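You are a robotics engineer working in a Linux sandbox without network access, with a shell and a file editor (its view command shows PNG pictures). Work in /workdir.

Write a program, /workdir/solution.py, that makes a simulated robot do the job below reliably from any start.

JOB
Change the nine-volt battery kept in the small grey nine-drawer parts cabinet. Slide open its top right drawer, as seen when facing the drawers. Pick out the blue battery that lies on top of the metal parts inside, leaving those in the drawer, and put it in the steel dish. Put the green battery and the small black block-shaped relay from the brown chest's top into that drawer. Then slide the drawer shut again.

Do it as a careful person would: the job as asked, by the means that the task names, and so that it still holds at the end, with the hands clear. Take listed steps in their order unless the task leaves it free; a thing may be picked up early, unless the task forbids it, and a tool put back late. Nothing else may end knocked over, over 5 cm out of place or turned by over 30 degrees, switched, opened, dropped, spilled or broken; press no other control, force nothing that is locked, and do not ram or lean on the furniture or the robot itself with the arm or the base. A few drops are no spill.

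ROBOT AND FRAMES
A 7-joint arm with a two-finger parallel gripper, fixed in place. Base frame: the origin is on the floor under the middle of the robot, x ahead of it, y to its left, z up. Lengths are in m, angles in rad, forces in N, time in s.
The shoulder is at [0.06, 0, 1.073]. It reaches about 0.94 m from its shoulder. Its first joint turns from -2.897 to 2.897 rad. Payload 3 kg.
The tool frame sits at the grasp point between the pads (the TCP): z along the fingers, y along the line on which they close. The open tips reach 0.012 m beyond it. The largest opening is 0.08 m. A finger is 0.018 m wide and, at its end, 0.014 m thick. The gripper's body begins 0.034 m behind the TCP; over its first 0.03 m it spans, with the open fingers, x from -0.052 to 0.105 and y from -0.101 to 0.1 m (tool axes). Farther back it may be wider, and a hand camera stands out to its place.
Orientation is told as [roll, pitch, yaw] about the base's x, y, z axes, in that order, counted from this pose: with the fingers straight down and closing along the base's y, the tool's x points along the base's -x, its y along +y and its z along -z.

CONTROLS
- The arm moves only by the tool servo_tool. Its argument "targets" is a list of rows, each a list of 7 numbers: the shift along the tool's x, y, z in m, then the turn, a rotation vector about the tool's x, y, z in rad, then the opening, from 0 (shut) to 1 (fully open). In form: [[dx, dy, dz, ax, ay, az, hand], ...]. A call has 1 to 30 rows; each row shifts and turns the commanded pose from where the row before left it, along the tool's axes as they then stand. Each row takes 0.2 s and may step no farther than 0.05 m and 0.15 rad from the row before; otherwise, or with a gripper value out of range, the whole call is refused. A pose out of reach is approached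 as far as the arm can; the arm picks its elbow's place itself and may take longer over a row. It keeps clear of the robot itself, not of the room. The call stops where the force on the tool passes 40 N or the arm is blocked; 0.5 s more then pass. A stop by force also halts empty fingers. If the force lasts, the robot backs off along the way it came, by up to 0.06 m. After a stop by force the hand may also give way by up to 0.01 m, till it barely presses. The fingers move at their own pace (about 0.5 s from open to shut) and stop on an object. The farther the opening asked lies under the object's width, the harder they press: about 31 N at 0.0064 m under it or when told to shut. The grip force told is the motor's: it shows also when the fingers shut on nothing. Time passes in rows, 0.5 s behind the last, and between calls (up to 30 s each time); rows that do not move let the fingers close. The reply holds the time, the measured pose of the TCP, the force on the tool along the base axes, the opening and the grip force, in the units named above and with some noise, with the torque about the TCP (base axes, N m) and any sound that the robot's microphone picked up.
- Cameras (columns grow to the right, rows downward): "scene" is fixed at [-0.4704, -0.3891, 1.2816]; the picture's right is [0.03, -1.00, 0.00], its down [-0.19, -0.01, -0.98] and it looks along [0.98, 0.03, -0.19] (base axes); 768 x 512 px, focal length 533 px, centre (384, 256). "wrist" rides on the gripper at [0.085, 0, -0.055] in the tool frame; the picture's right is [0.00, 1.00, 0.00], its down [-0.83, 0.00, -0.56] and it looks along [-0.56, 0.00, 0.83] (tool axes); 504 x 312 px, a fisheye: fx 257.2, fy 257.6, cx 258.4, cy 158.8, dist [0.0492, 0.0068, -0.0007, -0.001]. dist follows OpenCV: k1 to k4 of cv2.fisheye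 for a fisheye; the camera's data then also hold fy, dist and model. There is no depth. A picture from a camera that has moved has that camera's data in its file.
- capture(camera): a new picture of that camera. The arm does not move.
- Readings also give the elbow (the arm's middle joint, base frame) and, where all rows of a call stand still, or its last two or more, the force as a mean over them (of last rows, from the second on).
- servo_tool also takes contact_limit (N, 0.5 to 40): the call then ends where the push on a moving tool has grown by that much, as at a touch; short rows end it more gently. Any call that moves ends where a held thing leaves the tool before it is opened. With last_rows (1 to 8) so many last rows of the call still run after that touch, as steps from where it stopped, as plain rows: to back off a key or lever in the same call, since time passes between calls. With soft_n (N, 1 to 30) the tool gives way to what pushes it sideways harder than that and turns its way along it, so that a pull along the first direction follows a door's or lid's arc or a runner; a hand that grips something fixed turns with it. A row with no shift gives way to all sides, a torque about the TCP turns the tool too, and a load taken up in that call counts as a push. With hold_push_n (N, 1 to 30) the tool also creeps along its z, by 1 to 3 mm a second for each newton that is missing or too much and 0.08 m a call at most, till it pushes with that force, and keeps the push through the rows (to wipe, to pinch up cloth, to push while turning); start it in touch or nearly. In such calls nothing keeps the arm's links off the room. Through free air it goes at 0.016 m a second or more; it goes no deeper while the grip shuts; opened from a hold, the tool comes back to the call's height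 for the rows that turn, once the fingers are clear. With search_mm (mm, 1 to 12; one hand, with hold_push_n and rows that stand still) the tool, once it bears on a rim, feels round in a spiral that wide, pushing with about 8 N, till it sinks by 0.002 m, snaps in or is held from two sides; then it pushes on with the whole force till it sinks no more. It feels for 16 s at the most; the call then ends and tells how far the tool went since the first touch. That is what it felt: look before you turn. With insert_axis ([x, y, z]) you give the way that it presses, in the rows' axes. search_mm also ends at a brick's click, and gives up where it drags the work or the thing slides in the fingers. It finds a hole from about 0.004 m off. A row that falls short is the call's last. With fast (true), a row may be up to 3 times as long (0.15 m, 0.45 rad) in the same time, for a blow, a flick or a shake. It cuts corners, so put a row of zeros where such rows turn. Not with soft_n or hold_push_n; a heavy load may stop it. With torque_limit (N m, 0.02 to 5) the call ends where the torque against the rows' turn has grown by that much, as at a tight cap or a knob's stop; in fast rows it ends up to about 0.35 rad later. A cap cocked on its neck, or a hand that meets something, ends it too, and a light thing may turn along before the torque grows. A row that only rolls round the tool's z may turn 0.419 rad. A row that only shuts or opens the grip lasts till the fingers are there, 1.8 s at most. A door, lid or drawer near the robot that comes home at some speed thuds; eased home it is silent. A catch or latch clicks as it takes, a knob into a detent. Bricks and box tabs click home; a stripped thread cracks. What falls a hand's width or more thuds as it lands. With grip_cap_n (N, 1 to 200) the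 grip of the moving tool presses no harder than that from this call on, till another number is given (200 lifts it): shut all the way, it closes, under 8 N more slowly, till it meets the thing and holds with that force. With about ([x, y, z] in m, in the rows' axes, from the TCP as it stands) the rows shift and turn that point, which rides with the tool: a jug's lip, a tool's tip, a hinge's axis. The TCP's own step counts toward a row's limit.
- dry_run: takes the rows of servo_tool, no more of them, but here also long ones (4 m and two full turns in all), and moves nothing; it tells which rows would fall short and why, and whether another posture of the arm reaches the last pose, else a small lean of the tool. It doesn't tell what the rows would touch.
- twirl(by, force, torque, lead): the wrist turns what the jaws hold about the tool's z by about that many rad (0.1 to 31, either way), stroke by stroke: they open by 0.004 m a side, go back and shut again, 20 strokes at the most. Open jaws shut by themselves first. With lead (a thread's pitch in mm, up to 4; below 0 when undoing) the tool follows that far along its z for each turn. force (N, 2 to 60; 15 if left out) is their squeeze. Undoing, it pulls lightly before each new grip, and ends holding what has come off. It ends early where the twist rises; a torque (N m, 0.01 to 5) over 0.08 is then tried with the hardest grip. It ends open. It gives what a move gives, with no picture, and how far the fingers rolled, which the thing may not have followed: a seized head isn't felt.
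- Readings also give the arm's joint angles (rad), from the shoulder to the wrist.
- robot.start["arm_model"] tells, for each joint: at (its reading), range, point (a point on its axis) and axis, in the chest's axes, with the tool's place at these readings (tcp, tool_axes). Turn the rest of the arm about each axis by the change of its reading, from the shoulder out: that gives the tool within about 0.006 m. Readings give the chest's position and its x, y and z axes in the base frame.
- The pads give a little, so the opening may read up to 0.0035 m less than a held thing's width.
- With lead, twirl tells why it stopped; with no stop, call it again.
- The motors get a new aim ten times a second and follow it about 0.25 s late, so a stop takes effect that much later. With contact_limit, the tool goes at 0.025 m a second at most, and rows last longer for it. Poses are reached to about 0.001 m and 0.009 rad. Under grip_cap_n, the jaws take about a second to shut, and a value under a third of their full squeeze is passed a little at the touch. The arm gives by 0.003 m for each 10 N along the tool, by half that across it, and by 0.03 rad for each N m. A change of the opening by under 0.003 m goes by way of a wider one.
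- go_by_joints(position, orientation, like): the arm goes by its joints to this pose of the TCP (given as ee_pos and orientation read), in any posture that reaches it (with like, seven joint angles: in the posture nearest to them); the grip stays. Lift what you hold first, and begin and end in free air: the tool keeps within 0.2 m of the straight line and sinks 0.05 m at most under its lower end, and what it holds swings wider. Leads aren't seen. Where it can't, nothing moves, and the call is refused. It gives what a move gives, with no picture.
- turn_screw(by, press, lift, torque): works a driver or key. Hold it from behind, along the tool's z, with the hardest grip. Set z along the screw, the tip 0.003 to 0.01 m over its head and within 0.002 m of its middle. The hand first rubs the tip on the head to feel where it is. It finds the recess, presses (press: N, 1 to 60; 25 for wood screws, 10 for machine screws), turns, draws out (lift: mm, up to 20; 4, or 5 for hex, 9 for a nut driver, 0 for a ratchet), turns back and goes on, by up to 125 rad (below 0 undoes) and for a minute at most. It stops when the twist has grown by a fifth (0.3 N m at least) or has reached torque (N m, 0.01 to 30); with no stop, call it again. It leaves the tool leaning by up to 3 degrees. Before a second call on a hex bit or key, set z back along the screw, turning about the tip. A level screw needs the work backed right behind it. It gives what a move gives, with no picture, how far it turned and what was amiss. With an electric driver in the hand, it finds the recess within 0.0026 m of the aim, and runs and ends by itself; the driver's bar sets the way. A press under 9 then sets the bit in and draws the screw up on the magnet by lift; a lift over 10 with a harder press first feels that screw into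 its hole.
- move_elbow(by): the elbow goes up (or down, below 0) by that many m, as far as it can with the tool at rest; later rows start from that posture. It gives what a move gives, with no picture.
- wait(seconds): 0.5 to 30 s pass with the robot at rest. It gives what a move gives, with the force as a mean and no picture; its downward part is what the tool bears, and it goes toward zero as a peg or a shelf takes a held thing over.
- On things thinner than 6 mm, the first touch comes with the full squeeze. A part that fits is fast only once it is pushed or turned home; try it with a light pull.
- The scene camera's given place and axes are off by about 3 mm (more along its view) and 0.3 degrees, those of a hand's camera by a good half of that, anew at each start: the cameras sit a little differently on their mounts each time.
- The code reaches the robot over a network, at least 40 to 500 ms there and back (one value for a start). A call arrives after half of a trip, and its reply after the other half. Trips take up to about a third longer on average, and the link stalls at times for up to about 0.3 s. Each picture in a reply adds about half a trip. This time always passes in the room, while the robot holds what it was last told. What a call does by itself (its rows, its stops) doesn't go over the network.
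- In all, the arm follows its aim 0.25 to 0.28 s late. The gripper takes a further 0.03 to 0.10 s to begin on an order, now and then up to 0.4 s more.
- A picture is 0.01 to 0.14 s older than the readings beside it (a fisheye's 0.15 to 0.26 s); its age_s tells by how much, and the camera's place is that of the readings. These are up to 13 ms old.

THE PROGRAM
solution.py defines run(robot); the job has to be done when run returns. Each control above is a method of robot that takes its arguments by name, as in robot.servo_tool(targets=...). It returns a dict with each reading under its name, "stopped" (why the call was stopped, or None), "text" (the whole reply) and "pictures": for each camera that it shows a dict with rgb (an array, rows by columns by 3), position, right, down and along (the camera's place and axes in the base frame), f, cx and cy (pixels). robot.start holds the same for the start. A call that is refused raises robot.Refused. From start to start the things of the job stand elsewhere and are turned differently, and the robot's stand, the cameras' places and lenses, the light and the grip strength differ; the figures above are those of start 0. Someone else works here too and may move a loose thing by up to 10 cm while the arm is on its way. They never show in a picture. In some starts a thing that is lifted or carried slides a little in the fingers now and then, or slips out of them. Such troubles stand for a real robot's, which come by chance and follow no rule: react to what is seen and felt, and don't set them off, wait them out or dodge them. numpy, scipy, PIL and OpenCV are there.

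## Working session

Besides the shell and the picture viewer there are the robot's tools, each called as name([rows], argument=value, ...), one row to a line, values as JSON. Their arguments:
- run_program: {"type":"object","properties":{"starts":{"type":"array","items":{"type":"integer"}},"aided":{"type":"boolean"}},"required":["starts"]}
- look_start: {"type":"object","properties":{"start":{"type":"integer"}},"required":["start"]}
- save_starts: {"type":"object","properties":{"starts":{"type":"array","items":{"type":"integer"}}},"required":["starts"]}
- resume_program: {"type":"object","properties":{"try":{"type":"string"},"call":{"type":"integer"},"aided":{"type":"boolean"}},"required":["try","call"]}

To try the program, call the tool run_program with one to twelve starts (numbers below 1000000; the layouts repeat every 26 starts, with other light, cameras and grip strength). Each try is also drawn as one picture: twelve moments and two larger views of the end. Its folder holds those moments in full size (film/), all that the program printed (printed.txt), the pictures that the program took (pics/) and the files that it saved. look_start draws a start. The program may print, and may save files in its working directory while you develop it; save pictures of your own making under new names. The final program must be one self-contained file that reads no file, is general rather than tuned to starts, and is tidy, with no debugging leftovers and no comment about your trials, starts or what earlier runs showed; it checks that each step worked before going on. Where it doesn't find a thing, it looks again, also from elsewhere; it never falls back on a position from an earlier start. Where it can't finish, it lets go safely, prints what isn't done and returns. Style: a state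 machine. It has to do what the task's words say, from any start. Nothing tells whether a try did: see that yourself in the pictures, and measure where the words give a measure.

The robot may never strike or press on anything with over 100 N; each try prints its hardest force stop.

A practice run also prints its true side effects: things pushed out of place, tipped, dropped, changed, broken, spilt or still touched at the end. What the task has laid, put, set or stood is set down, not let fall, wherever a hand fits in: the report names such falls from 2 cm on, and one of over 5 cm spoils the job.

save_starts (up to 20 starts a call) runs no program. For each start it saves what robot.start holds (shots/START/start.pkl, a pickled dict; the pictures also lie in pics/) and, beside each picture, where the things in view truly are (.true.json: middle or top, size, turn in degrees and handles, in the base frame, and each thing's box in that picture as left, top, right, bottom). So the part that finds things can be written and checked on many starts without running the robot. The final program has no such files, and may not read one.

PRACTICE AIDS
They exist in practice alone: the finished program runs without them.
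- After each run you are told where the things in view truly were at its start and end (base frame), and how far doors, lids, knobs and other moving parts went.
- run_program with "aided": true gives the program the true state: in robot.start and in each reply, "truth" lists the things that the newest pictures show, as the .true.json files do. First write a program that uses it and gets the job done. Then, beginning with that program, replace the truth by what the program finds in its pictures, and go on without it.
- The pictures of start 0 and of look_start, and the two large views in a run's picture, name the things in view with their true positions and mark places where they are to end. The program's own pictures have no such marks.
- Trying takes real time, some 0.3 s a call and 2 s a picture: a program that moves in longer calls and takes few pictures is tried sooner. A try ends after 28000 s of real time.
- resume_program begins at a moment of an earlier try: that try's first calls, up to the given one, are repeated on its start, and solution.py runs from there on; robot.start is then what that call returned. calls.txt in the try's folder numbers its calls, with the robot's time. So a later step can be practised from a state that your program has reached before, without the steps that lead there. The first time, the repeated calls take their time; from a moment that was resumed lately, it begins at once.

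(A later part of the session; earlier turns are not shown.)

View /workdir/dev/m1.png

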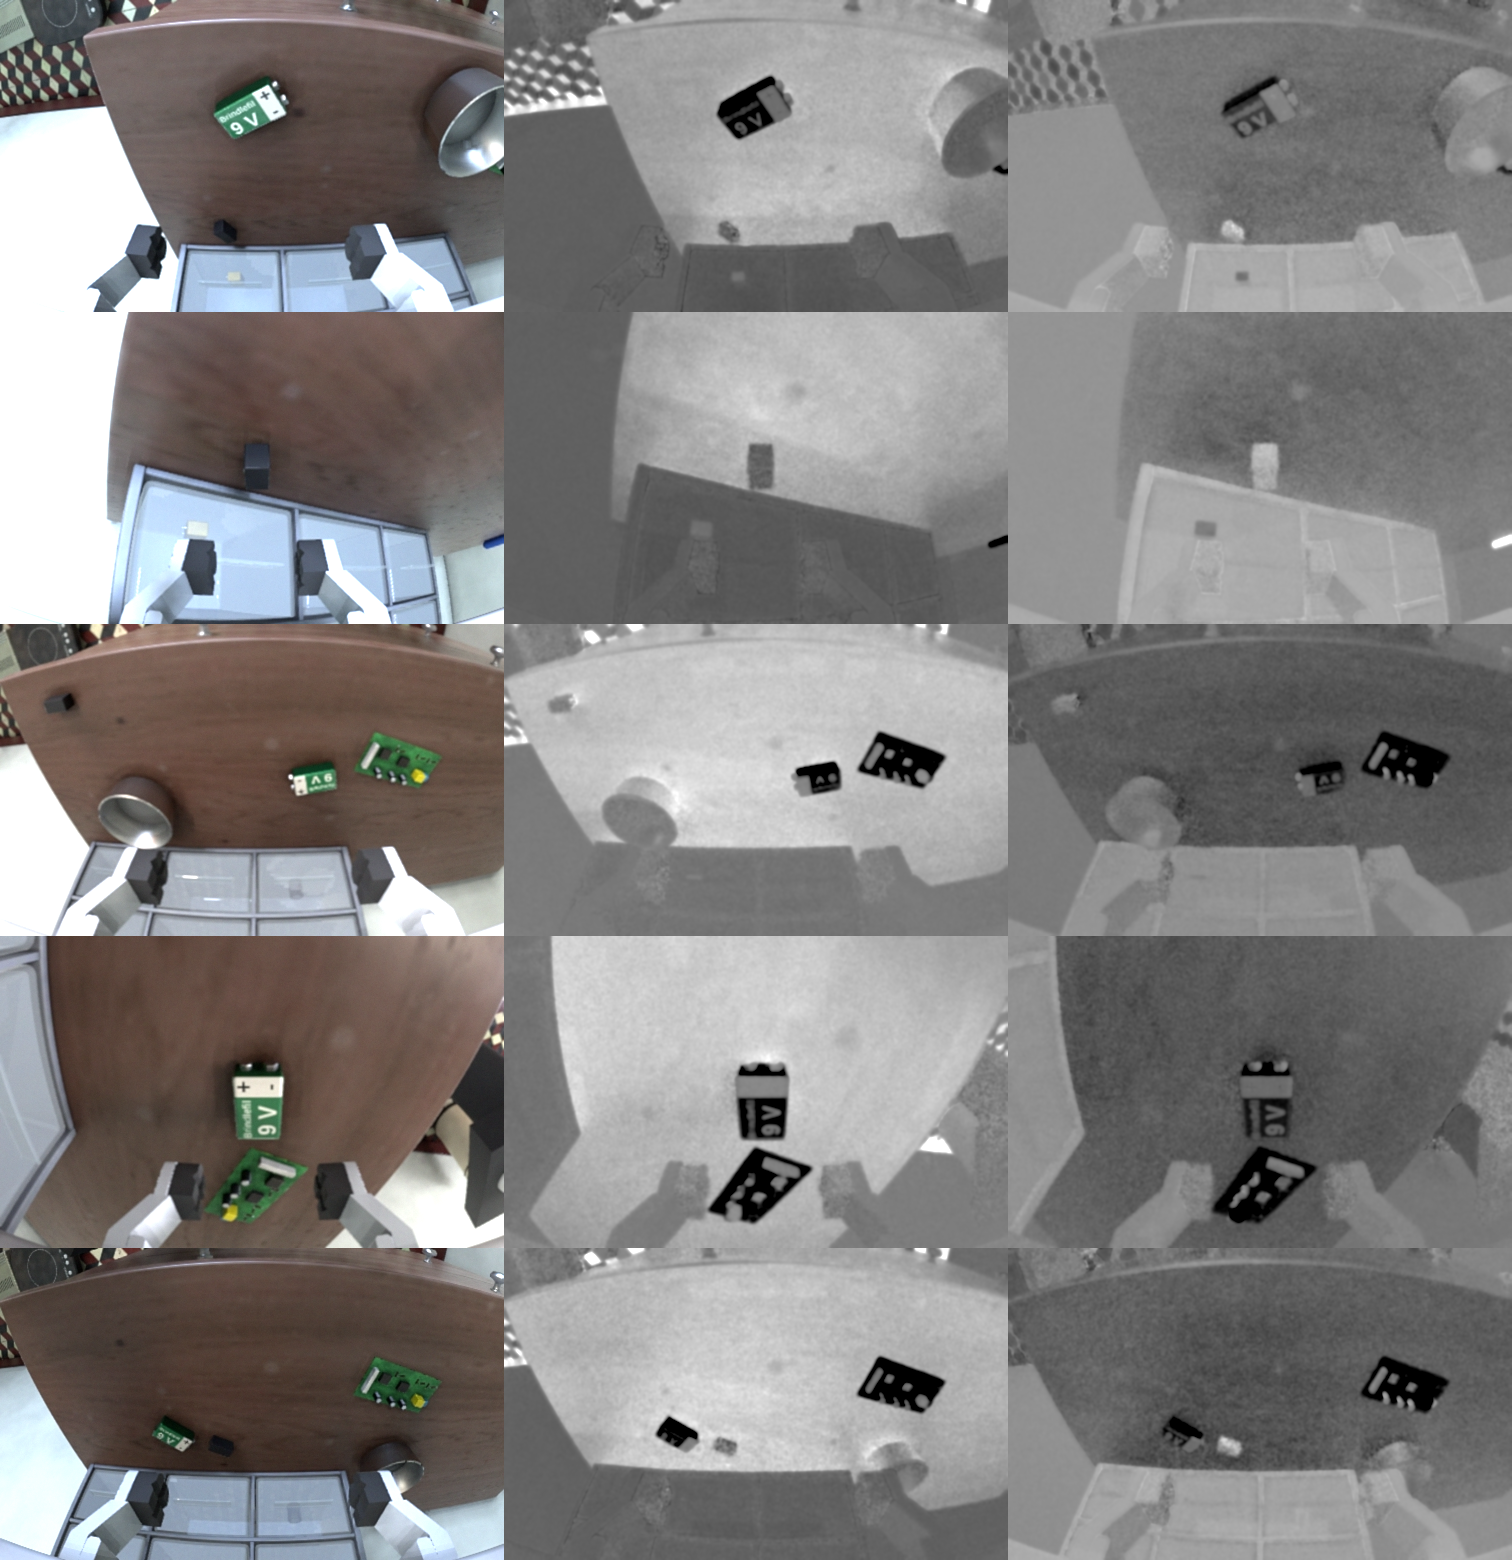

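```bash
cd /workdir && ls -la . src dev runs && wc -l src/* dev/* && cat src/10_geometry.py src/20_world.py
```

```text
.:
total 76
drwxr-xr-x  8 agent agent  4096 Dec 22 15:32 .
drwxr-xr-x 22 root  root   4096 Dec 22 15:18 ..
drwxr-xr-x  2 agent agent  4096 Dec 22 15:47 dev
drwxr-xr-x  2 agent agent  4096 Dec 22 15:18 pics
drwxr-xr-x  7 agent agent  4096 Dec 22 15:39 runs
drwxr-xr-x 28 agent agent  4096 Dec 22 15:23 shots
-rw-r--r--  1 agent agent 43860 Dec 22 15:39 solution.py
drwxr-xr-x  2 agent agent  4096 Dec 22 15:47 src
drwxr-xr-x  3 agent agent  4096 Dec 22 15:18 start0

dev:
total 5584
drwxr-xr-x 2 agent agent    4096 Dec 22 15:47 .
drwxr-xr-x 8 agent agent    4096 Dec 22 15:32 ..
-rw-r--r-- 1 agent agent    2045 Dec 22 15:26 base.py
-rwxr-xr-x 1 agent agent     237 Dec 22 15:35 build.sh
-rw-r--r-- 1 agent agent    1762 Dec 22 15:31 cam.py
-rw-r--r-- 1 agent agent     257 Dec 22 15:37 ed.py
-rw-r--r-- 1 agent agent    1841 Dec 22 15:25 kin.py
-rw-r--r-- 1 agent agent     684 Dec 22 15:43 lib.py
-rw-r--r-- 1 agent agent    2879 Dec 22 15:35 logger.py
-rw-r--r-- 1 agent agent 2351883 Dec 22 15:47 m1.png
-rw-r--r-- 1 agent agent 1188558 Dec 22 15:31 m2.png
-rw-r--r-- 1 agent agent 2078667 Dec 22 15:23 m3.png
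-rw-r--r-- 1 agent agent    4355 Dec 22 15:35 mock.py
-rw-r--r-- 1 agent agent     838 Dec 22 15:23 mont.py
-rw-r--r-- 1 agent agent     616 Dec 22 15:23 summ.py
-rw-r--r-- 1 agent agent    1134 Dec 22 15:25 t1.py
-rw-r--r-- 1 agent agent    1390 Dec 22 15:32 t2.py
-rw-r--r-- 1 agent agent     789 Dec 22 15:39 t3.py
-rw-r--r-- 1 agent agent    1381 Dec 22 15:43 t4.py
-rw-r--r-- 1 agent agent     925 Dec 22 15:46 t5.py
-rw-r--r-- 1 agent agent     613 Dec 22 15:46 t6.py
-rw-r--r-- 1 agent agent     408 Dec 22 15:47 t7.py
-rw-r--r-- 1 agent agent     558 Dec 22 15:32 tr.py
-rw-r--r-- 1 agent agent    1072 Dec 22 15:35 truth_eyes.py

runs:
total 28
drwxr-xr-x 7 agent agent 4096 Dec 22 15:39 .
drwxr-xr-x 8 agent agent 4096 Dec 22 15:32 ..
drwxr-xr-x 4 agent agent 4096 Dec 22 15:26 003_start2
drwxr-xr-x 4 agent agent 4096 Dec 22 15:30 004_start2
drwxr-xr-x 4 agent agent 4096 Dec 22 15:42 005_start2
drwxr-xr-x 4 agent agent 4096 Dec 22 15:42 005_start7
drwxr-xr-x 4 agent agent 4096 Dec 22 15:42 005_start8

src:
total 68
drwxr-xr-x 2 agent agent  4096 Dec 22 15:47 .
drwxr-xr-x 8 agent agent  4096 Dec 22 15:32 ..
-rw-r--r-- 1 agent agent  7833 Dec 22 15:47 10_geometry.py
-rw-r--r-- 1 agent agent  5188 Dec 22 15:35 20_world.py
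-rw-r--r-- 1 agent agent  2392 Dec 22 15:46 30_view.py
-rw-r--r-- 1 agent agent  5206 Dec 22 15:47 32_cabinet.py
-rw-r--r-- 1 agent agent  2123 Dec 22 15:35 40_arm.py
-rw-r--r-- 1 agent agent 14670 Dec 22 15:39 50_planner.py
-rw-r--r-- 1 agent agent 10136 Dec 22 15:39 60_job.py
    206 src/10_geometry.py
    108 src/20_world.py
     51 src/30_view.py
     99 src/32_cabinet.py
     58 src/40_arm.py
    253 src/50_planner.py
    255 src/60_job.py
     39 dev/base.py
      7 dev/build.sh
     27 dev/cam.py
      6 dev/ed.py
     39 dev/kin.py
     12 dev/lib.py
     44 dev/logger.py
   2411 dev/m1.png
   4375 dev/m2.png
   8356 dev/m3.png
     59 dev/mock.py
     15 dev/mont.py
     10 dev/summ.py
     18 dev/t1.py
     27 dev/t2.py
     14 dev/t3.py
     17 dev/t4.py
     13 dev/t5.py
     11 dev/t6.py
      7 dev/t7.py
     11 dev/tr.py
     19 dev/truth_eyes.py
  16567 total
"""Changes the nine-volt battery kept in the top right drawer of a parts cabinet.

Places are told in the cabinet's frame: its origin lies on the chest's top under the
middle of that drawer's shut front, x points out of the cabinet, y to the right of
someone who faces the drawers, z up.  A pose of the hand is (x, y, z, lean about x,
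lean about y, spin); with no lean and no spin the fingers point down, close along y,
and the hand's camera is on the side away from the cabinet.
"""
import itertools
from dataclasses import dataclass, field, replace

import cv2
import numpy as np
from scipy import ndimage
from scipy.optimize import least_squares
from scipy.spatial.transform import Rotation

UP = np.array([0.0, 0.0, 1.0])

# The furniture.
CHEST_HEIGHT = 0.80
CHEST_TOP = ((-0.16, 0.278), (-0.78, 0.085))
CABINET = ((-0.16, 0.0), (-0.3297, 0.0703), (0.0, 0.30))
COLUMN_PITCH, ROW_PITCH = 0.1297, 0.0973
DRAWER_HALF_WIDTH, DRAWER_WALL = 0.061, 0.0035
DRAWER_BOTTOM, DRAWER_RIM, DRAWER_TRAVEL = 0.203, 0.290, 0.125
TAB_HEIGHT, TAB_DEPTH, TAB_HALF_WIDTH = 0.251, 0.015, 0.04
METAL_TOP = 0.258
HEADROOM = 0.034

# The loose things.
BLUE, GREEN, RELAY, DISH = "blue battery", "green battery", "relay", "dish"
SIZE = {BLUE: (0.046, 0.026, 0.017), GREEN: (0.046, 0.026, 0.017), RELAY: (0.028, 0.014, 0.016)}
DISH_RADIUS, DISH_FOOT_RADIUS, DISH_HEIGHT, DISH_WALL = 0.045, 0.038, 0.04, 0.004

# The gripper.
FULL_GAP, TIP, FINGER_HALF_WIDTH = 0.08, 0.012, 0.009
RELEASE = 0.005


def turn(vectors):
    """Rotation matrices of rotation vectors."""
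    return Rotation.from_rotvec(vectors).as_matrix()


def turn_vector(matrices):
    return Rotation.from_matrix(matrices).as_rotvec()


def pose(position, lean=(0.0, 0.0), spin=0.0):
    return np.array([*position, *lean, spin], float)


def shifted(poses, by):
    moved = np.array(poses, float)
    moved[..., :3] += by
    return moved


def tool_axes(poses):
    """The tool's axes, as columns, for one pose or a list of poses."""
    lean = poses[..., 3:] * [1, 1, 0]
    return turn(lean) @ turn(poses[..., 5:] * UP) * [1, -1, -1]


def pose_of(position, axes):
    back = -axes[:, 2]
    normal = np.cross(UP, back)
    lean = normal / np.sinc(np.arctan2(np.linalg.norm(normal), back[2]) / np.pi)
    x = turn(-lean) @ axes[:, 0]
    return pose(position, lean[:2], np.arctan2(x[1], x[0]))


def subdivide(poses, step, swing):
    """The poses with more between them, no farther apart than step and swing."""
    path = [poses[0]]
    for a, b in zip(poses, poses[1:]):
        angle = np.linalg.norm(b[3:5] - a[3:5]) + abs(b[5] - a[5])
        count = int(np.ceil(max(np.linalg.norm(b[:3] - a[:3]) / step, angle / swing)))
        path.extend(np.linspace(a, b, count + 1)[1:])


def grid(*axes):
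    """All combinations of the values, one to a row."""
    return np.stack(np.meshgrid(*axes, indexing="ij"), -1).reshape(-1, len(axes)).astype(float)


def climb(score, start, steps, halvings):
    """Pattern search for the best of a score that takes one candidate to a row."""
    best, steps = np.array(start, float), np.array(steps, float)
    moves = grid(*[(0, -1, 1)] * len(best))
    for _ in range(12 * halvings):
        scores = score(best + moves * steps)
        choice = int(np.argmax(scores))
        best += moves[choice] * steps
        if choice == 0:
            halvings -= 1
            steps /= 2
            if halvings == 0:
                break
    return best, float(scores[choice])


@dataclass
class Frame:
    """An upright frame, told in the robot's base frame."""
    origin: np.ndarray
    yaw: float

    @property
    def axes(self):
        return turn(self.yaw * UP)

    def from_base(self, points):
        return (np.asarray(points) - self.origin) @ self.axes

    def to_base(self, points):
        return np.asarray(points) @ self.axes.T + self.origin


@dataclass
class Block:
    """An upright box."""
    centre: np.ndarray
    size: np.ndarray
    yaw: float = 0.0

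    @classmethod
    def spanning(cls, *ranges):
        low, high = np.array(ranges, float).T
        return cls((low + high) / 2, high - low)

    @property
    def foot(self):
        return self.centre[2] - self.size[2] / 2

    @property
    def axes(self):
        return turn(self.yaw * UP)

    def points(self):
        return self.centre + (grid(*[(-0.5, 0, 0.5)] * 3) * self.size) @ self.axes.T

    def distance(self, points):
        offset = points - self.centre
        beyond = np.abs(offset @ self.axes if self.yaw else offset) - self.size / 2
        x, y, z = np.moveaxis(beyond, -1, 0)
        outside = np.maximum(beyond, 0)
        return (np.sqrt(np.einsum("...i,...i", outside, outside))
                + np.minimum(np.maximum(np.maximum(x, y), z), 0))

    def hides(self, eye, points, margin=0.0):
        """Whether the lines of sight from the eye to the points pass through the box."""
        start, run = (eye - self.centre) @ self.axes, (points - eye) @ self.axes + 1e-12
        half = self.size / 2 + margin
        a, b = (-half - start) / run, (half - start) / run
        enter, leave = np.minimum(a, b).max(-1), np.maximum(a, b).min(-1)
        return (enter < leave) & (enter < 1) & (leave > 0)


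class Kinematics:
    """The arm's model in the base frame; it works on many postures at once."""

    def __init__(self, start):
        model, chest = start["arm_model"], np.array(start["chest position"])
        chest_axes = np.array(start["chest axes"])
        self.rest = np.array(model["at"])
        self.low, self.high = np.array(model["range"]).T
        self.points = np.array(model["point"]) @ chest_axes + chest
        self.axes = np.array(model["axis"]) @ chest_axes
        self.axes /= np.linalg.norm(self.axes, axis=1, keepdims=True)
        self.skews = [np.cross(np.eye(3), axis) for axis in self.axes]
        self.tcp = np.array(model["tcp"]) @ chest_axes + chest
        self.tool = turn(turn_vector((np.array(model["tool_axes"]) @ chest_axes).T))

    def forward(self, joints):
        """The TCP, the tool's axes, and a point and the axis of each joint."""
        rotation, shift = np.tile(np.eye(3), (len(joints), 1, 1)), np.zeros((len(joints), 3))
        points, axes = [], []
        for point, axis, skew, angle in zip(self.points, self.axes, self.skews, (joints - self.rest).T):
            points.append(rotation @ point + shift)
            axes.append(rotation @ axis)
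            angle = angle[:, None, None]
            rotation = rotation @ (np.eye(3) + np.sin(angle) * skew + (1 - np.cos(angle)) * (skew @ skew))
            shift = points[-1] - rotation @ point
        return rotation @ self.tcp + shift, rotation @ self.tool, np.stack(points, 1), np.stack(axes, 1)

    def solve(self, positions, rotations, seeds, rounds=25):
        """The postures that the least joint motion leads to, and whether they reach."""
        joints = np.array(np.broadcast_to(seeds, (len(positions), 7)))
        for _ in range(rounds):
            tcp, tool, points, axes = self.forward(joints)
            error = np.c_[positions - tcp, 0.3 * turn_vector(rotations @ tool.transpose(0, 2, 1))]
            if np.abs(error).max() < 3e-4:
                break
            effect = np.concatenate([np.cross(axes, tcp[:, None] - points), 0.3 * axes], 2)
            normal = effect.transpose(0, 2, 1) @ effect + 1e-4 * np.eye(6)
            step = (effect @ np.linalg.solve(normal, error[..., None]))[..., 0]
            step /= np.maximum(1, np.abs(step).max(1, keepdims=True) / 0.25)
            joints = np.clip(joints + step, self.low, self.high)
        return joints, np.linalg.norm(error, axis=1) < 2e-3

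    def slack(self, joints):
        """How far the postures are from the nearest end of a joint."""
        return np.minimum(joints - self.low, self.high - joints).min(-1)


@dataclass
class Dish:
    """The steel dish; its centre is the middle of its foot."""
    centre: np.ndarray

    def distance(self, points):
        """The distance from the dish's wall."""
        offset = points - self.centre
        height = np.clip(offset[..., 2], 0, DISH_HEIGHT - DISH_WALL / 2)
        wall = np.interp(height, (0, DISH_HEIGHT), (DISH_FOOT_RADIUS, DISH_RADIUS)) - DISH_WALL / 2
        return np.hypot(np.hypot(offset[..., 0], offset[..., 1]) - wall, offset[..., 2] - height) - DISH_WALL / 2

    def holds(self, points):
        offset = points - self.centre
        return (np.hypot(offset[..., 0], offset[..., 1]) < DISH_FOOT_RADIUS) & (offset[..., 2] < DISH_HEIGHT)


@dataclass
class World:
    """What is known of the room."""
    drawer: float = 0.0
    dish: Dish = None
    things: dict = field(default_factory=dict)
    clutter: list = field(default_factory=list)

    def drawer_block(self):
        return Block.spanning((self.drawer - 0.15, self.drawer), (-DRAWER_HALF_WIDTH, DRAWER_HALF_WIDTH),
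                              (DRAWER_BOTTOM, DRAWER_RIM))

    def metal(self):
        """The metal parts in the drawer, on whose flat top things are laid."""
        return Block.spanning((self.drawer - 0.1345, self.drawer - 0.0145), (-0.05, 0.05), (DRAWER_BOTTOM, METAL_TOP))

    def in_drawer(self, name):
        return name in self.things and self.drawer_block().distance(self.things[name].centre) < 0

    def in_dish(self, name):
        return name in self.things and self.dish is not None and self.dish.holds(self.things[name].centre)

    def obstacles(self, but=None):
        """All that the hand must keep off, apart from the surfaces that bear things."""
        found = [Block.spanning(*CABINET), Block.spanning((-1, CABINET[0][0]), (-2, 2), (-1, 2))]
        for row in range(3):
            height = TAB_HEIGHT - row * ROW_PITCH + np.array([-0.002, 0.002])
            last = TAB_HALF_WIDTH - (COLUMN_PITCH if row == 0 else 0)
            found.append(Block.spanning((0, TAB_DEPTH), (-2 * COLUMN_PITCH - TAB_HALF_WIDTH, last), height))
        front, side, walls = self.drawer, DRAWER_HALF_WIDTH, (DRAWER_BOTTOM, DRAWER_RIM)
        found += [Block(np.array([front + TAB_DEPTH / 2, 0, TAB_HEIGHT]), np.array([TAB_DEPTH, 2 * TAB_HALF_WIDTH, 0.004])),
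                  Block.spanning((front - DRAWER_WALL, front), (-side, side), walls),
                  Block.spanning((-0.01, front), (-side, DRAWER_WALL - side), walls),
                  Block.spanning((-0.01, front), (side - DRAWER_WALL, side), walls),
                  Block.spanning((-0.01, front), (-side, side), (DRAWER_BOTTOM, METAL_TOP - 0.02))]
        found += [thing for name, thing in self.things.items() if name != but] + self.clutter
        return found + ([self.dish] if self.dish else [])

    def drop_risk(self, points):
        """How bad it would be if a thing slipped out of the fingers at these points."""
        (_, front), (_, right) = CHEST_TOP
        x, y, z = points.T
        under = points * [1, 1, 0]
        risk = 1 + 8 * np.exp(-np.minimum(front - x, right - y) / 0.05) + 2 * np.exp(-np.maximum(x, 0) / 0.05)
        for other in self.clutter + ([self.dish] if self.dish else []):
            risk += 2 * np.exp(-(np.linalg.norm(under - other.centre, axis=1) / 0.08) ** 2)
        over_drawer = self.metal().distance(under + (METAL_TOP - 0.01) * UP) < 0
        return np.where(over_drawer, z - METAL_TOP, z * risk).clip(0)


@dataclass
class Load:
    """A held thing: its width between the fingers, and its box in the tool's axes."""
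    name: str
    centre: np.ndarray
    size: np.ndarray
    pitch: float

    @property
    def width(self):
        return self.size[1]

    def points(self, inset=0.0):
        spread = grid((-0.5, -0.25, 0, 0.25, 0.5), (-0.5, 0, 0.5), (-0.5, 0, 0.5)) * (self.size - 2 * inset)
        return self.centre + spread @ turn([0, self.pitch, 0]).T


def finger_balls(gap):
    """Balls (x, y, z in the tool's axes, radius) that cover the fingers."""
    profile = [(0.004, 0.008), (0.010, 0.008), (0.004, 0.002), (0.010, 0.002), (0.004, -0.005), (0.010, -0.004),
               (0.0115, -0.010), (0.0165, -0.016), (0.022, -0.022), (0.023, -0.029)]
    return np.array([(x, side * (gap / 2 + y), z, 0.004)
                     for x in (-0.0055, 0.0055) for side in (-1, 1) for y, z in profile])


def body_balls():
    """Balls that cover the gripper's body, its camera and the arm's last links."""
    balls = [(x, y, -0.046, 0.012) for x in (-0.007, 0.007) for y in np.linspace(-0.091, 0.091, 16)]
    balls += [(0, y, -0.068, 0.026) for y in np.linspace(-0.079, 0.079, 9)]
    balls += [(0, y, -0.092, 0.031) for y in np.linspace(-0.074, 0.074, 8)]
    balls += [(0, 0.088, -0.11, 0.019), (0, 0.065, -0.12, 0.018)]
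    balls += [(x, y, -0.128, 0.023) for x in (-0.018, 0.018) for y in (-0.068, -0.045)]
    balls += [(-0.04, y, z, 0.015) for y in (-0.01, 0.01) for z in (-0.058, -0.077)]
    balls += [(0.092, 0, -0.066, 0.021), (0.07, 0, -0.082, 0.01), (0.05, 0, -0.09, 0.01)]
    balls += [(0, 0, z, 0.046) for z in np.linspace(-0.125, -0.255, 7)]
    return np.array(balls)


BODY_BALLS = body_balls()
```

```bash
cd /workdir && cat src/30_view.py src/32_cabinet.py src/40_arm.py
```

```text
class View:
    """A picture, with its camera told in a frame (in the base frame if none is given)."""

    def __init__(self, picture, frame=None):
        frame = frame or Frame(np.zeros(3), 0.0)
        self.rgb = np.asarray(picture["rgb"], np.float32)
        self.eye = frame.from_base(picture["position"])
        self.axes = frame.axes.T @ np.array([picture["right"], picture["down"], picture["along"]]).T
        self.focal = np.array([picture["f"], picture.get("fy", picture["f"])])
        self.dist = picture["dist"] if picture.get("model") == "fisheye" else None
        self.middle = np.array([picture["cx"], picture["cy"]]) - 0.5
        self.extent = np.array(self.rgb.shape[1::-1])

    def _bend(self, angle):
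        return np.polyval([*self.dist[::-1], 1], angle * angle)

    def project(self, points):
        """The column and row at which each point shows."""
        local = (points - self.eye) @ self.axes
        if self.dist is None:
            scale = 1 / np.maximum(local[..., 2], 1e-3)
        else:
            radius = np.hypot(local[..., 0], local[..., 1]) + 1e-12
            angle = np.minimum(np.arctan2(radius, local[..., 2]), 1.5)
            scale = angle * self._bend(angle) / radius
        return self.middle + self.focal * local[..., :2] * scale[..., None]

    def rays(self):
        """The direction in which each pixel looks."""
        flat = (np.moveaxis(np.indices(self.rgb.shape[:2])[::-1], 0, -1) - self.middle) / self.focal
        ahead = np.ones(flat.shape[:2])
        if self.dist is not None:
            angle = radius = np.linalg.norm(flat, axis=-1) + 1e-9
            for _ in range(5):
                angle = radius / self._bend(angle)
            ahead = radius / np.tan(angle)
        rays = np.dstack([flat, ahead]) @ self.axes.T
        return rays / np.linalg.norm(rays, axis=-1, keepdims=True)

    def shows(self, points, border=1):
        pixels = self.project(points)
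        return ((pixels >= border) & (pixels < self.extent - border)).all(-1)

    def sample(self, image, points, outside=0.0):
        """The values of a one-channel image where the points show."""
        return ndimage.map_coordinates(image, np.moveaxis(self.project(points), -1, 0)[::-1], order=1, cval=outside)

    def colours(self, points):
        return np.stack([self.sample(self.rgb[..., channel], points) for channel in range(3)], -1)


def front_lines(ys, zs):
    """Pieces of upright and level lines on the cabinet's front: points along each, and its outward cross direction."""
    spread = np.linspace(-0.33, 0.33, 15)
    pieces = []
    for cell in range(3):
        pieces += [(grid([0], [y], 0.0527 + ROW_PITCH * (cell + spread)), (0, np.sign(y + COLUMN_PITCH), 0)) for y in ys]
        pieces += [(grid([0], COLUMN_PITCH * (spread - cell), [z]), np.sign(z - 0.15) * UP) for z in zs]
    return [np.array(part) for part in zip(*pieces)]


BARS = front_lines((-0.3215, -0.1945, -0.065, 0.062), (0.007, 0.103, 0.2005, 0.293))
OUTLINE = front_lines(CABINET[1], [0.0])


def cabinet_guesses(picture, count=8):
    """Frames within the arm's reach in which the cabinet's grid would lie on the picture's edges."""
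    view = View(picture)
    shade = cv2.GaussianBlur(np.log(view.rgb.mean(2) + 10), (0, 0), 1.0)
    by_column, by_row = (cv2.GaussianBlur(np.minimum(np.abs(slope), 0.035), (0, 0), 2.5) for slope in np.gradient(shade)[::-1])
    middle = np.array([0, -COLUMN_PITCH, 0])
    bars, upright = BARS[0], BARS[1][:, 2] == 0
    panes = grid([0], COLUMN_PITCH * np.add.outer(np.arange(-2, 1), (-0.22, 0.22)).ravel(), 0.075 + ROW_PITCH * np.arange(3))
    parts = [(bars[upright, 2::10], by_column - 0.5 * by_row, 0), (bars[~upright, 2::10], by_row - 0.3 * by_column, 0),
             (panes, -1.2 * (by_column + by_row), -0.03)]
    places = grid(np.arange(-0.5, 1.15, 0.015), np.arange(-1.1, 1.1, 0.015), [CHEST_HEIGHT])
    reach = np.hypot(places[:, 0], places[:, 1])
    places = places[(reach > 0.4) & (reach < 1.15) & view.shows(places + 0.15 * UP)]
    scored = []
    for yaw in np.radians(np.arange(0, 360, 5)):
        axes = turn(yaw * UP)
        facing = places[((view.eye - places) @ axes[:, 0] > 0.15) & (places @ axes[:, 0] < -0.3)]
        scores = sum(view.sample(image, facing[:, None] + (points.reshape(-1, 3) - middle) @ axes.T, outside).mean(1)
                     for points, image, outside in parts)
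        scored += [(scores[i], Frame(facing[i] - axes @ middle, yaw)) for i in np.argsort(-scores)[:30]]
    guesses = []
    for _, frame in sorted(scored, key=lambda pair: -pair[0]):
        if len(guesses) < count and all(np.linalg.norm(frame.origin - other.origin) > 0.04 for other in guesses):
            guesses.append(frame)
    return guesses


def dark_line(profiles):
    """How plainly colour profiles, in steps of half a millimetre, show a gap beside a drawer."""
    shade = np.log(profiles.mean(2) + 10)
    return ndimage.gaussian_filter1d(ndimage.black_tophat(shade, (1, 25)), 5) / 0.05


def cabinet_edge(profiles):
    """How plainly colour profiles that lead out of the cabinet leave its hue."""
    grey = profiles[:, :10].mean(1, keepdims=True) + 1
    foreign = np.linalg.norm(np.cross(profiles, grey), axis=2) / (grey ** 2).sum(2)
    return ndimage.gaussian_filter1d(foreign, 3, order=1) / 0.002


def fit_front(views, frame, lines, evidence, reaches):
    """Moves the frame onto the lines that the views show; also gives the share of them that then agree."""
    points, across = lines
    centres = points.mean(1)
    for reach in reaches:
        offsets = np.arange(-reach - 0.008, reach + 0.008, 0.0005)
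        seen, weights = [], []
        for view in views:
            strips = frame.to_base(points[:, None] + offsets[:, None, None] * across[:, None, None])
            plainness = evidence(view.colours(strips).mean(2)) * (np.abs(offsets) <= reach)
            seen.append(frame.to_base(centres + offsets[plainness.argmax(1), None] * across))
            weights.append(plainness.max(1).clip(0, 1) * view.shows(strips).all((1, 2)))
        weights = np.concatenate(weights)

        def moved(change):
            return Frame(frame.origin + [change[0], change[1], 0], frame.yaw + change[2])

        def misses(change):
            trial, rows = moved(change), []
            for view, marks in zip(views, seen):
                eye, marks = trial.from_base(view.eye), trial.from_base(marks)
                on_front = eye + (marks - eye) * eye[0] / (eye[0] - marks[:, :1])
                rows.append(((on_front - centres) * across).sum(1))
            return np.concatenate(rows)

        change = least_squares(lambda change: np.r_[weights * misses(change), change * (0.02, 0.02, 0.004)],
                               np.zeros(3), loss="soft_l1", f_scale=0.001).x
        agreement = np.mean(weights * np.exp(-(misses(change) / 0.007) ** 2))
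        frame = moved(change)
    return frame, agreement


def recognise_cabinet(picture, guesses):
    """The frame, near one of the guesses, in which the picture shows the nine drawers; or None."""
    fits = [fit_front([View(picture)], guess, BARS, dark_line, (0.03, 0.018, 0.01)) for guess in guesses]
    frame, agreement = max(fits, key=lambda fit: fit[1], default=(None, 0))
    return frame if agreement > 0.5 else None


def measure_cabinet(pictures, frame):
    """The frame fitted to the cabinet's outline in near pictures; or None."""
    frame, agreement = fit_front([View(picture) for picture in pictures], frame, OUTLINE, cabinet_edge, (0.02, 0.008, 0.005))
    return frame if agreement > 0.5 else None


class Arm:
    """The robot's controls and readings, told in the frame that it is given."""

    def __init__(self, robot):
        self.robot, self.reading = robot, robot.start
        self.kinematics = Kinematics(robot.start)
        self.frame = Frame(CHEST_HEIGHT * UP, np.pi)
        self.opening = FULL_GAP
        self.load = None

    @property
    def pose(self):
        axes = Rotation.from_euler("xyz", self.reading["orientation"]).as_matrix() * [-1, 1, -1]
        return pose_of(self.frame.from_base(self.reading["ee_pos"]), self.frame.axes.T @ axes)

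    @property
    def joints(self):
        return np.array(self.reading["joint angles"])

    @property
    def gap(self):
        return self.reading["finger_gap"]

    def follow(self, poses, step=0.035, **limits):
        """Goes through the poses, pausing at each; False if the move was stopped."""
        rows, here = [], self.pose
        for there in poses:
            path = subdivide([here, there], step, 0.13)
            axes = tool_axes(path)
            for a, b, shift in zip(axes, axes[1:], np.diff(path[:, :3], axis=0)):
                rows.append([*(shift @ a), *turn_vector(a.T @ b)])
            rows.append(np.zeros(6))
            here = there
        return self._send(rows, **limits)

    def shift(self, by, step=0.02, **limits):
        return self.follow([shifted(self.pose, by)], step, **limits)

    def feel(self, goal, force):
        """Creeps to the pose; True if something was touched on the way."""
        return not self.follow([goal], 0.003, contact_limit=force)

    def grip(self, gap):
        self.opening = min(gap, FULL_GAP)
        self._send([np.zeros(6)])

    def picture(self, camera):
        return self.robot.capture(camera=camera)["pictures"][camera]

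    def _send(self, rows, **limits):
        rows = [[*map(float, row), float(self.opening / FULL_GAP)] for row in rows]
        for first in range(0, len(rows), 30):
            self.reading = self.robot.servo_tool(targets=rows[first:first + 30], **limits)
            if self.reading["stopped"]:
                return False
        return True
```

```bash
cd /workdir && cat src/50_planner.py
```

```text
@dataclass
class Plan:
    """A way to the first of some stations, between which the hand then goes straight."""
    way: list
    stations: np.ndarray
    gap: float
    choice: int
    load: Load = None


def hand_poses(positions, spin, pitch, roll=0.0):
    """Poses that lean toward the hand camera's side by pitch, and toward a finger's by roll."""
    sin, cos = np.sin(spin), np.cos(spin)
    lean = np.c_[roll * cos - pitch * sin, roll * sin + pitch * cos]
    return np.c_[np.broadcast_to(positions, (len(spin), 3)), lean, spin]


def with_hover(poses, height):
    """For each pose, stations that lead down to it along the fingers."""
    back = -tool_axes(poses)[:, :, 2]
    return np.stack([shifted(poses, back * height * share) for share in (1, 0.6, 0.3, 0)], 1)


class Planner:
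    """Chooses poses and ways that the arm can take without touching anything."""

    LEAST_ROOM, AMPLE_ROOM = 0.005, 0.014
    FINGER_ALLOWANCE = 0.003
    PITCHES = np.radians([0, 10, 20, 28, 36, 45, -10, -20, -30, -45])
    LARGEST_SPIN = 2.4

    def __init__(self, arm, world, but=None):
        self.arm, self.world = arm, world
        self.obstacles = world.obstacles(but)
        shoulder = arm.frame.from_base(arm.kinematics.points[0])
        self.solid = self.obstacles + [Block.spanning(*CHEST_TOP, (-CHEST_HEIGHT, 0)), world.metal(),
                                       Block(shoulder - 0.3 * UP, np.array([0.18, 0.18, 0.74]))]

    def room(self, poses, gap, load=None):
        """The hand's clearance at each pose."""
        axes = tool_axes(poses).transpose(0, 2, 1)

        def clearance(balls, obstacles):
            centres = poses[:, None, :3] + balls[:, :3] @ axes
            return np.min([(each.distance(centres) - balls[:, 3]).min(1) for each in obstacles], 0)

        fine = finger_balls(gap)
        if load:
            fine = np.r_[fine, np.insert(load.points(0.004), 3, 0.005, 1)]
        return np.minimum(clearance(fine, self.obstacles) + self.FINGER_ALLOWANCE, clearance(BODY_BALLS, self.solid))

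    def ease(self, paths, run_up=0):
        """For paths of equal length: the least slack of the joints, or -1 where the arm can't go.

        The first poses, as many as run_up, only lead the joints there and may pass through things.
        """
        kinematics, frame = self.arm.kinematics, self.arm.frame
        joints, ease = self.arm.joints, np.full(len(paths), np.inf)
        for number, poses in enumerate(paths.transpose(1, 0, 2)):
            joints, reached = kinematics.solve(frame.to_base(poses[:, :3]), frame.axes @ tool_axes(poses), joints)
            if number < run_up:
                continue
            _, _, points, axes = kinematics.forward(joints)
            wrist, forearm, side = points[:, 5], axes[:, 4], axes[:, 5]
            links = frame.from_base(np.stack(
                [wrist + side * out - forearm * back for out, back in
                 ((0, 0), (0.04, 0), (0.078, 0), (0.07, 0.07), (0.05, 0.14), (0, 0.22), (0, 0.32))], 1))
            room = np.min([each.distance(links).min(1) for each in self.solid], 0) - 0.056
            ease = np.minimum(ease, np.where(reached & (room > self.LEAST_ROOM), kinematics.slack(joints), -1))
        return ease

    def way(self, stations, gap, load=None):
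        """The cheapest free way to the first station from which the arm can do the others."""
        start, goal = self.arm.pose, stations[0]
        ends = self.room(np.array([start, goal]), gap, load)
        least_ease = min(0.08, 0.5 * self.arm.kinematics.slack(self.arm.joints))

        def cost(way):
            path = subdivide([start, *way], 0.04, 0.6)
            risk = self.world.drop_risk(path[1:, :3]) if load else 0
            return (np.sum(np.linalg.norm(np.diff(path, axis=0) * [1, 1, 1, 0.2, 0.2, 0.2], axis=1) * (1 + 5 * risk))
                    + 0.04 * len(way))

        tracked = 0
        for way in sorted(self._ways(start, goal), key=cost):
            path = subdivide([start, *way], 0.012, 0.08)
            apart = [np.linalg.norm(path[:, :3] - end[:3], axis=1) for end in (start, goal)]
            needed = np.minimum(ends[0] + 0.05 * apart[0], ends[1] + 0.05 * apart[1]).clip(max=self.AMPLE_ROOM) - 0.003
            if all((self.room(path[::every], gap, load) >= needed[::every]).all() for every in (6, 1)):
                if self.ease(subdivide([start, *way, *stations[1:]], 0.04, 0.15)[None])[0] > least_ease:
                    return way
                tracked += 1
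                if tracked == 6:
                    break
        return None

    @staticmethod
    def _ways(start, goal):
        """Ways that go straight, over the top, or up or down at some free place."""
        yield [goal]
        top = max(start[2], goal[2])
        for height in (top, top + 0.04, max(top + 0.08, CABINET[2][1] + 0.06)):
            yield [shifted(start, (height - start[2]) * UP), shifted(goal, (height - goal[2]) * UP), goal]
        upright = np.zeros(6)
        columns = [start[:2], goal[:2], (0.23, start[1]), (0.23, goal[1]),
                   *grid((0.11, 0.15, 0.21, 0.27), (0, -0.12, -0.19, -0.26, -0.34))]
        for column, (a, b) in itertools.product(columns, [(start, goal), (start, start), (goal, goal), (upright, upright)]):
            for rise in (0, 0.04):
                heights = np.maximum((start[2], goal[2]), min(start[2], goal[2]) + rise)
                yield [np.r_[column, heights[0], a[3:]], np.r_[column, heights[1], b[3:]], goal]

    def ranked(self, stations, costs, gaps, load=None):
        """The numbers of the options that leave the hand room, the best ones first."""
        gaps = np.broadcast_to(gaps, costs.shape)
        order = np.argsort(costs, kind="stable")
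        totals = np.full(len(costs), np.inf)
        for first in range(0, len(order), 100):
            batch = order[first:first + 100]
            for gap in np.unique(gaps[batch]):
                free = batch[gaps[batch] == gap]
                room = np.full(len(free), self.AMPLE_ROOM)
                for number in reversed(range(stations.shape[1])):
                    if len(free):
                        room = np.minimum(room, self.room(stations[free, number], gap, load))
                        free, room = free[room >= self.LEAST_ROOM], room[room >= self.LEAST_ROOM]
                totals[free] = costs[free] + 2 * ((self.AMPLE_ROOM - room) / (self.AMPLE_ROOM - self.LEAST_ROOM)) ** 2
            bound = costs[order[first + 100]] if first + 100 < len(order) else np.inf
            while totals.min() < bound:
                best = int(np.argmin(totals))
                totals[best] = np.inf
                yield best

    def choose(self, stations, costs, gaps, load=None):
        """The plan for the best option that the arm can get to, or None."""
        ranked = self.ranked(stations, costs, gaps, load)
        for _ in range(20):
            batch = np.array(list(itertools.islice(ranked, 24)))
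            if not len(batch):
                break
            run_up = np.linspace(self.arm.pose, stations[batch, 0], 7, axis=1)[:, 1:-1]
            ease = self.ease(np.concatenate([run_up, stations[batch]], 1), run_up.shape[1])
            for choice in np.r_[batch[ease > 0.25], batch[(ease > 0.08) & (ease <= 0.25)]][:4]:
                gap = float(np.broadcast_to(gaps, costs.shape)[choice])
                way = self.way(stations[choice], gap, load)
                if way:
                    return Plan(way, stations[choice], gap, choice)
        return None

    def lookout(self, position, pitch=0.0):
        """A plan that brings the hand's camera to about this place."""
        options = grid((0, -0.04, 0.03, -0.08), (0, -0.05, 0.05, 0.12), (0, 0.05, 0.12, 0.2))
        poses = hand_poses(position + options, np.zeros(len(options)), pitch)
        load = self.arm.load
        return self.choose(poses[:, None], 20 * np.linalg.norm(options, axis=1), load.width if load else FULL_GAP, load)

    def tab_pinch(self):
        """Level poses, from one side or the other, that pinch the tab and pull it out."""
        swing, hand = grid(np.radians(np.arange(-50, 71, 5)), (-1, 1)).T
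        reach = TIP * np.cos(swing) + FINGER_HALF_WIDTH * np.abs(np.sin(swing))
        poses = hand_poses(np.c_[reach + 0.004, 0.024 * swing, np.full(len(swing), TAB_HEIGHT)], swing, np.pi / 2)
        poses[:, 5] += hand * np.pi / 2
        outs = (self.world.drawer + 0.025, *np.linspace(self.world.drawer, DRAWER_TRAVEL + 0.018, 5))
        stations = np.stack([shifted(poses, (out, 0, 0)) for out in outs], 1)
        shoulder = self.arm.frame.from_base(self.arm.kinematics.points[0])
        across = np.abs(swing - np.arctan2(shoulder[1], shoulder[0]))
        return self.choose(stations, np.abs(swing) + 3 * (0.9 - across).clip(0) + 0.3 * np.abs(poses[:, 5]), 0.022)

    def drawer_push(self):
        """Slanted poses that push the drawer's front home, above the tab, with shut fingers."""
        pitch, spin = grid(np.radians([45, 55, 38]), (0, -0.2, 0.2)).T
        reach = TIP * np.sin(pitch) + FINGER_HALF_WIDTH * np.cos(pitch)
        poses = hand_poses(np.c_[reach, np.zeros(len(spin)), np.full(len(spin), TAB_HEIGHT + 0.026)], spin, pitch)
        stations = np.stack([shifted(poses, (out, 0, 0)) for out in (self.world.drawer + 0.02, self.world.drawer + 0.01)], 1)
        return self.choose(stations, np.abs(pitch - np.pi / 4) + 10 * np.abs(spin), 0.0)

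    def _grasps(self, name, wanted_pitch, rough):
        """Stations, costs, openings and loads of the ways to take the thing."""
        thing = self.world.things[name]
        skews = np.radians([0, -10, 10] + ([-22, 22, -34, 34, -45, 45] if rough else []))
        quarter, skew, pitch, roll, along, rise = grid(
            range(4), skews, self.PITCHES, (0, -0.14, 0.14), (0, -1, 1), (0, 0.004)).T
        spin = (thing.yaw + quarter * np.pi / 2 + skew + np.pi) % (2 * np.pi) - np.pi
        sizes = np.where(quarter[:, None] % 2, thing.size[[1, 0, 2]], thing.size)
        length, width, height = sizes.T
        along *= 0.2 * length
        span = width / np.cos(skew) + 2 * FINGER_HALF_WIDTH * np.abs(np.tan(skew))
        dip = TIP * np.cos(pitch) + FINGER_HALF_WIDTH * np.abs(np.sin(pitch)) + (span / 2 + 0.02) * np.abs(roll)
        lift = np.maximum(dip + 0.002, height - 0.012) + rise - height / 2
        poses = hand_poses(thing.centre + np.c_[along * np.cos(spin - skew), along * np.sin(spin - skew), lift],
                           spin, pitch, roll)
        centres = np.einsum("ni,nij->nj", thing.centre - poses[:, :3], tool_axes(poses)) * [1, 0, 1]
        upended = thing.size[2] > HEADROOM
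        costs = (3 * np.abs(np.abs(pitch) - np.pi / 4 if upended else pitch - wanted_pitch) + 6 * np.abs(skew)
                 + 6 * np.abs(roll) + 80 * np.abs(along) + 200 * rise + 0.6 * (width > length))
        usable = np.flatnonzero((np.abs(spin) < self.LARGEST_SPIN) & (span < FULL_GAP - 0.01))
        index, (spare, extra) = np.tile(usable, 3), np.repeat([(0.02, 0.013, 0.008), (0, 0.3, 1)], len(usable), 1)
        gaps = np.minimum(span[index] + spare, FULL_GAP).round(3)
        return (with_hover(poses[index], 0.06), costs[index] + extra, gaps,
                lambda choice: Load(name, centres[index[choice]], sizes[index[choice]], pitch[index[choice]]))

    def grasp(self, name, wanted_pitch=0.0, rough=False):
        """A plan to take the thing; a rough grasp is good only for moving it aside."""
        stations, costs, gaps, load = self._grasps(name, wanted_pitch, rough)
        plan = self.choose(stations, costs, gaps)
        return plan and replace(plan, load=load(plan.choice))

    def _settings(self, load, spots, spot_costs, slants, hover):
        """Stations and costs of the ways to put the load's lowest point down at the spots."""
        quarters = [q for q in (0, -1, 1) if load.size[0 if q else 2] < HEADROOM]
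        spot, spin, quarter, slant, roll = grid(
            range(len(spots)), np.radians(np.arange(-120, 121, 15)), quarters, slants, (0, -0.14, 0.14)).T
        pitch = load.pitch + quarter * np.pi / 2 + slant
        usable = np.abs(pitch) < 1.1
        spot, spin, pitch, slant, roll = spot[usable].astype(int), spin[usable], pitch[usable], slant[usable], roll[usable]
        poses = hand_poses(spots[spot], spin, pitch, roll)
        axes = tool_axes(poses)
        poses[:, :2] -= (axes @ load.centre)[:, :2]
        poses[:, 2] -= (axes[:, 2] @ load.points().T).min(1)
        costs = spot_costs[spot] + 0.4 * np.abs(spin) + 4 * np.abs(slant) + 6 * np.abs(roll) + np.abs(pitch)
        return with_hover(poses, hover), costs

    def _dish_settings(self, load, slants):
        offsets = grid((0, -0.007, 0.007), (0, -0.007, 0.007), (0, 0.004, 0.008, 0.012))
        spots = self.world.dish.centre + offsets + DISH_WALL * UP
        return self._settings(load, spots, 80 * np.linalg.norm(offsets[:, :2], axis=1) + 200 * offsets[:, 2], slants, 0.06)

    def dish_pitch(self, name):
        """The pitch at which to take the thing so that it can be laid flat into the dish."""
        for pitch in self.PITCHES:
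            load = Load(name, 0.006 * UP, np.array(SIZE[name]), pitch)
            if next(self.ranked(*self._dish_settings(load, (0,)), load.width + RELEASE, load), None) is not None:
                return pitch
        return 0.0

    def into_dish(self, load):
        return self.choose(*self._dish_settings(load, (0, -0.17, 0.17, -0.35, 0.35, 0.5)), load.width + RELEASE, load)

    def into_drawer(self, load):
        """The battery goes toward the back of the metal's top, the relay toward its front."""
        spots = grid(self.world.drawer - np.arange(0.038, 0.095, 0.008), np.arange(-0.024, 0.025, 0.008), (METAL_TOP,))
        liked = (self.world.drawer - 0.038, 0.008) if load.name == RELAY else (self.world.drawer - 0.086, -0.008)
        costs = 30 * np.linalg.norm(spots[:, :2] - liked, axis=1)
        return self.choose(*self._settings(load, spots, costs, (0, -0.25, 0.25), 0.06), load.width + RELEASE, load)

    def aside(self, load):
        """To a free part of the chest's top that the open drawer doesn't cover."""
        spots = grid(np.arange(0.14, 0.23, 0.02), np.arange(-0.44, 0.01, 0.04), (0,))
        spots = spots[replace(self.world, drawer=DRAWER_TRAVEL).drawer_block().distance(spots + METAL_TOP * UP) > 0.075]
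        crowding = (0.07 - np.min([each.distance(spots) for each in self.obstacles], 0)).clip(0)
        costs = 5 * np.linalg.norm(spots - self.arm.pose[:3], axis=1) + 100 * crowding
        return self.choose(*self._settings(load, spots, costs, (0, -0.3, 0.3, -0.6, 0.6), 0.06), load.width + 0.015, load)
```

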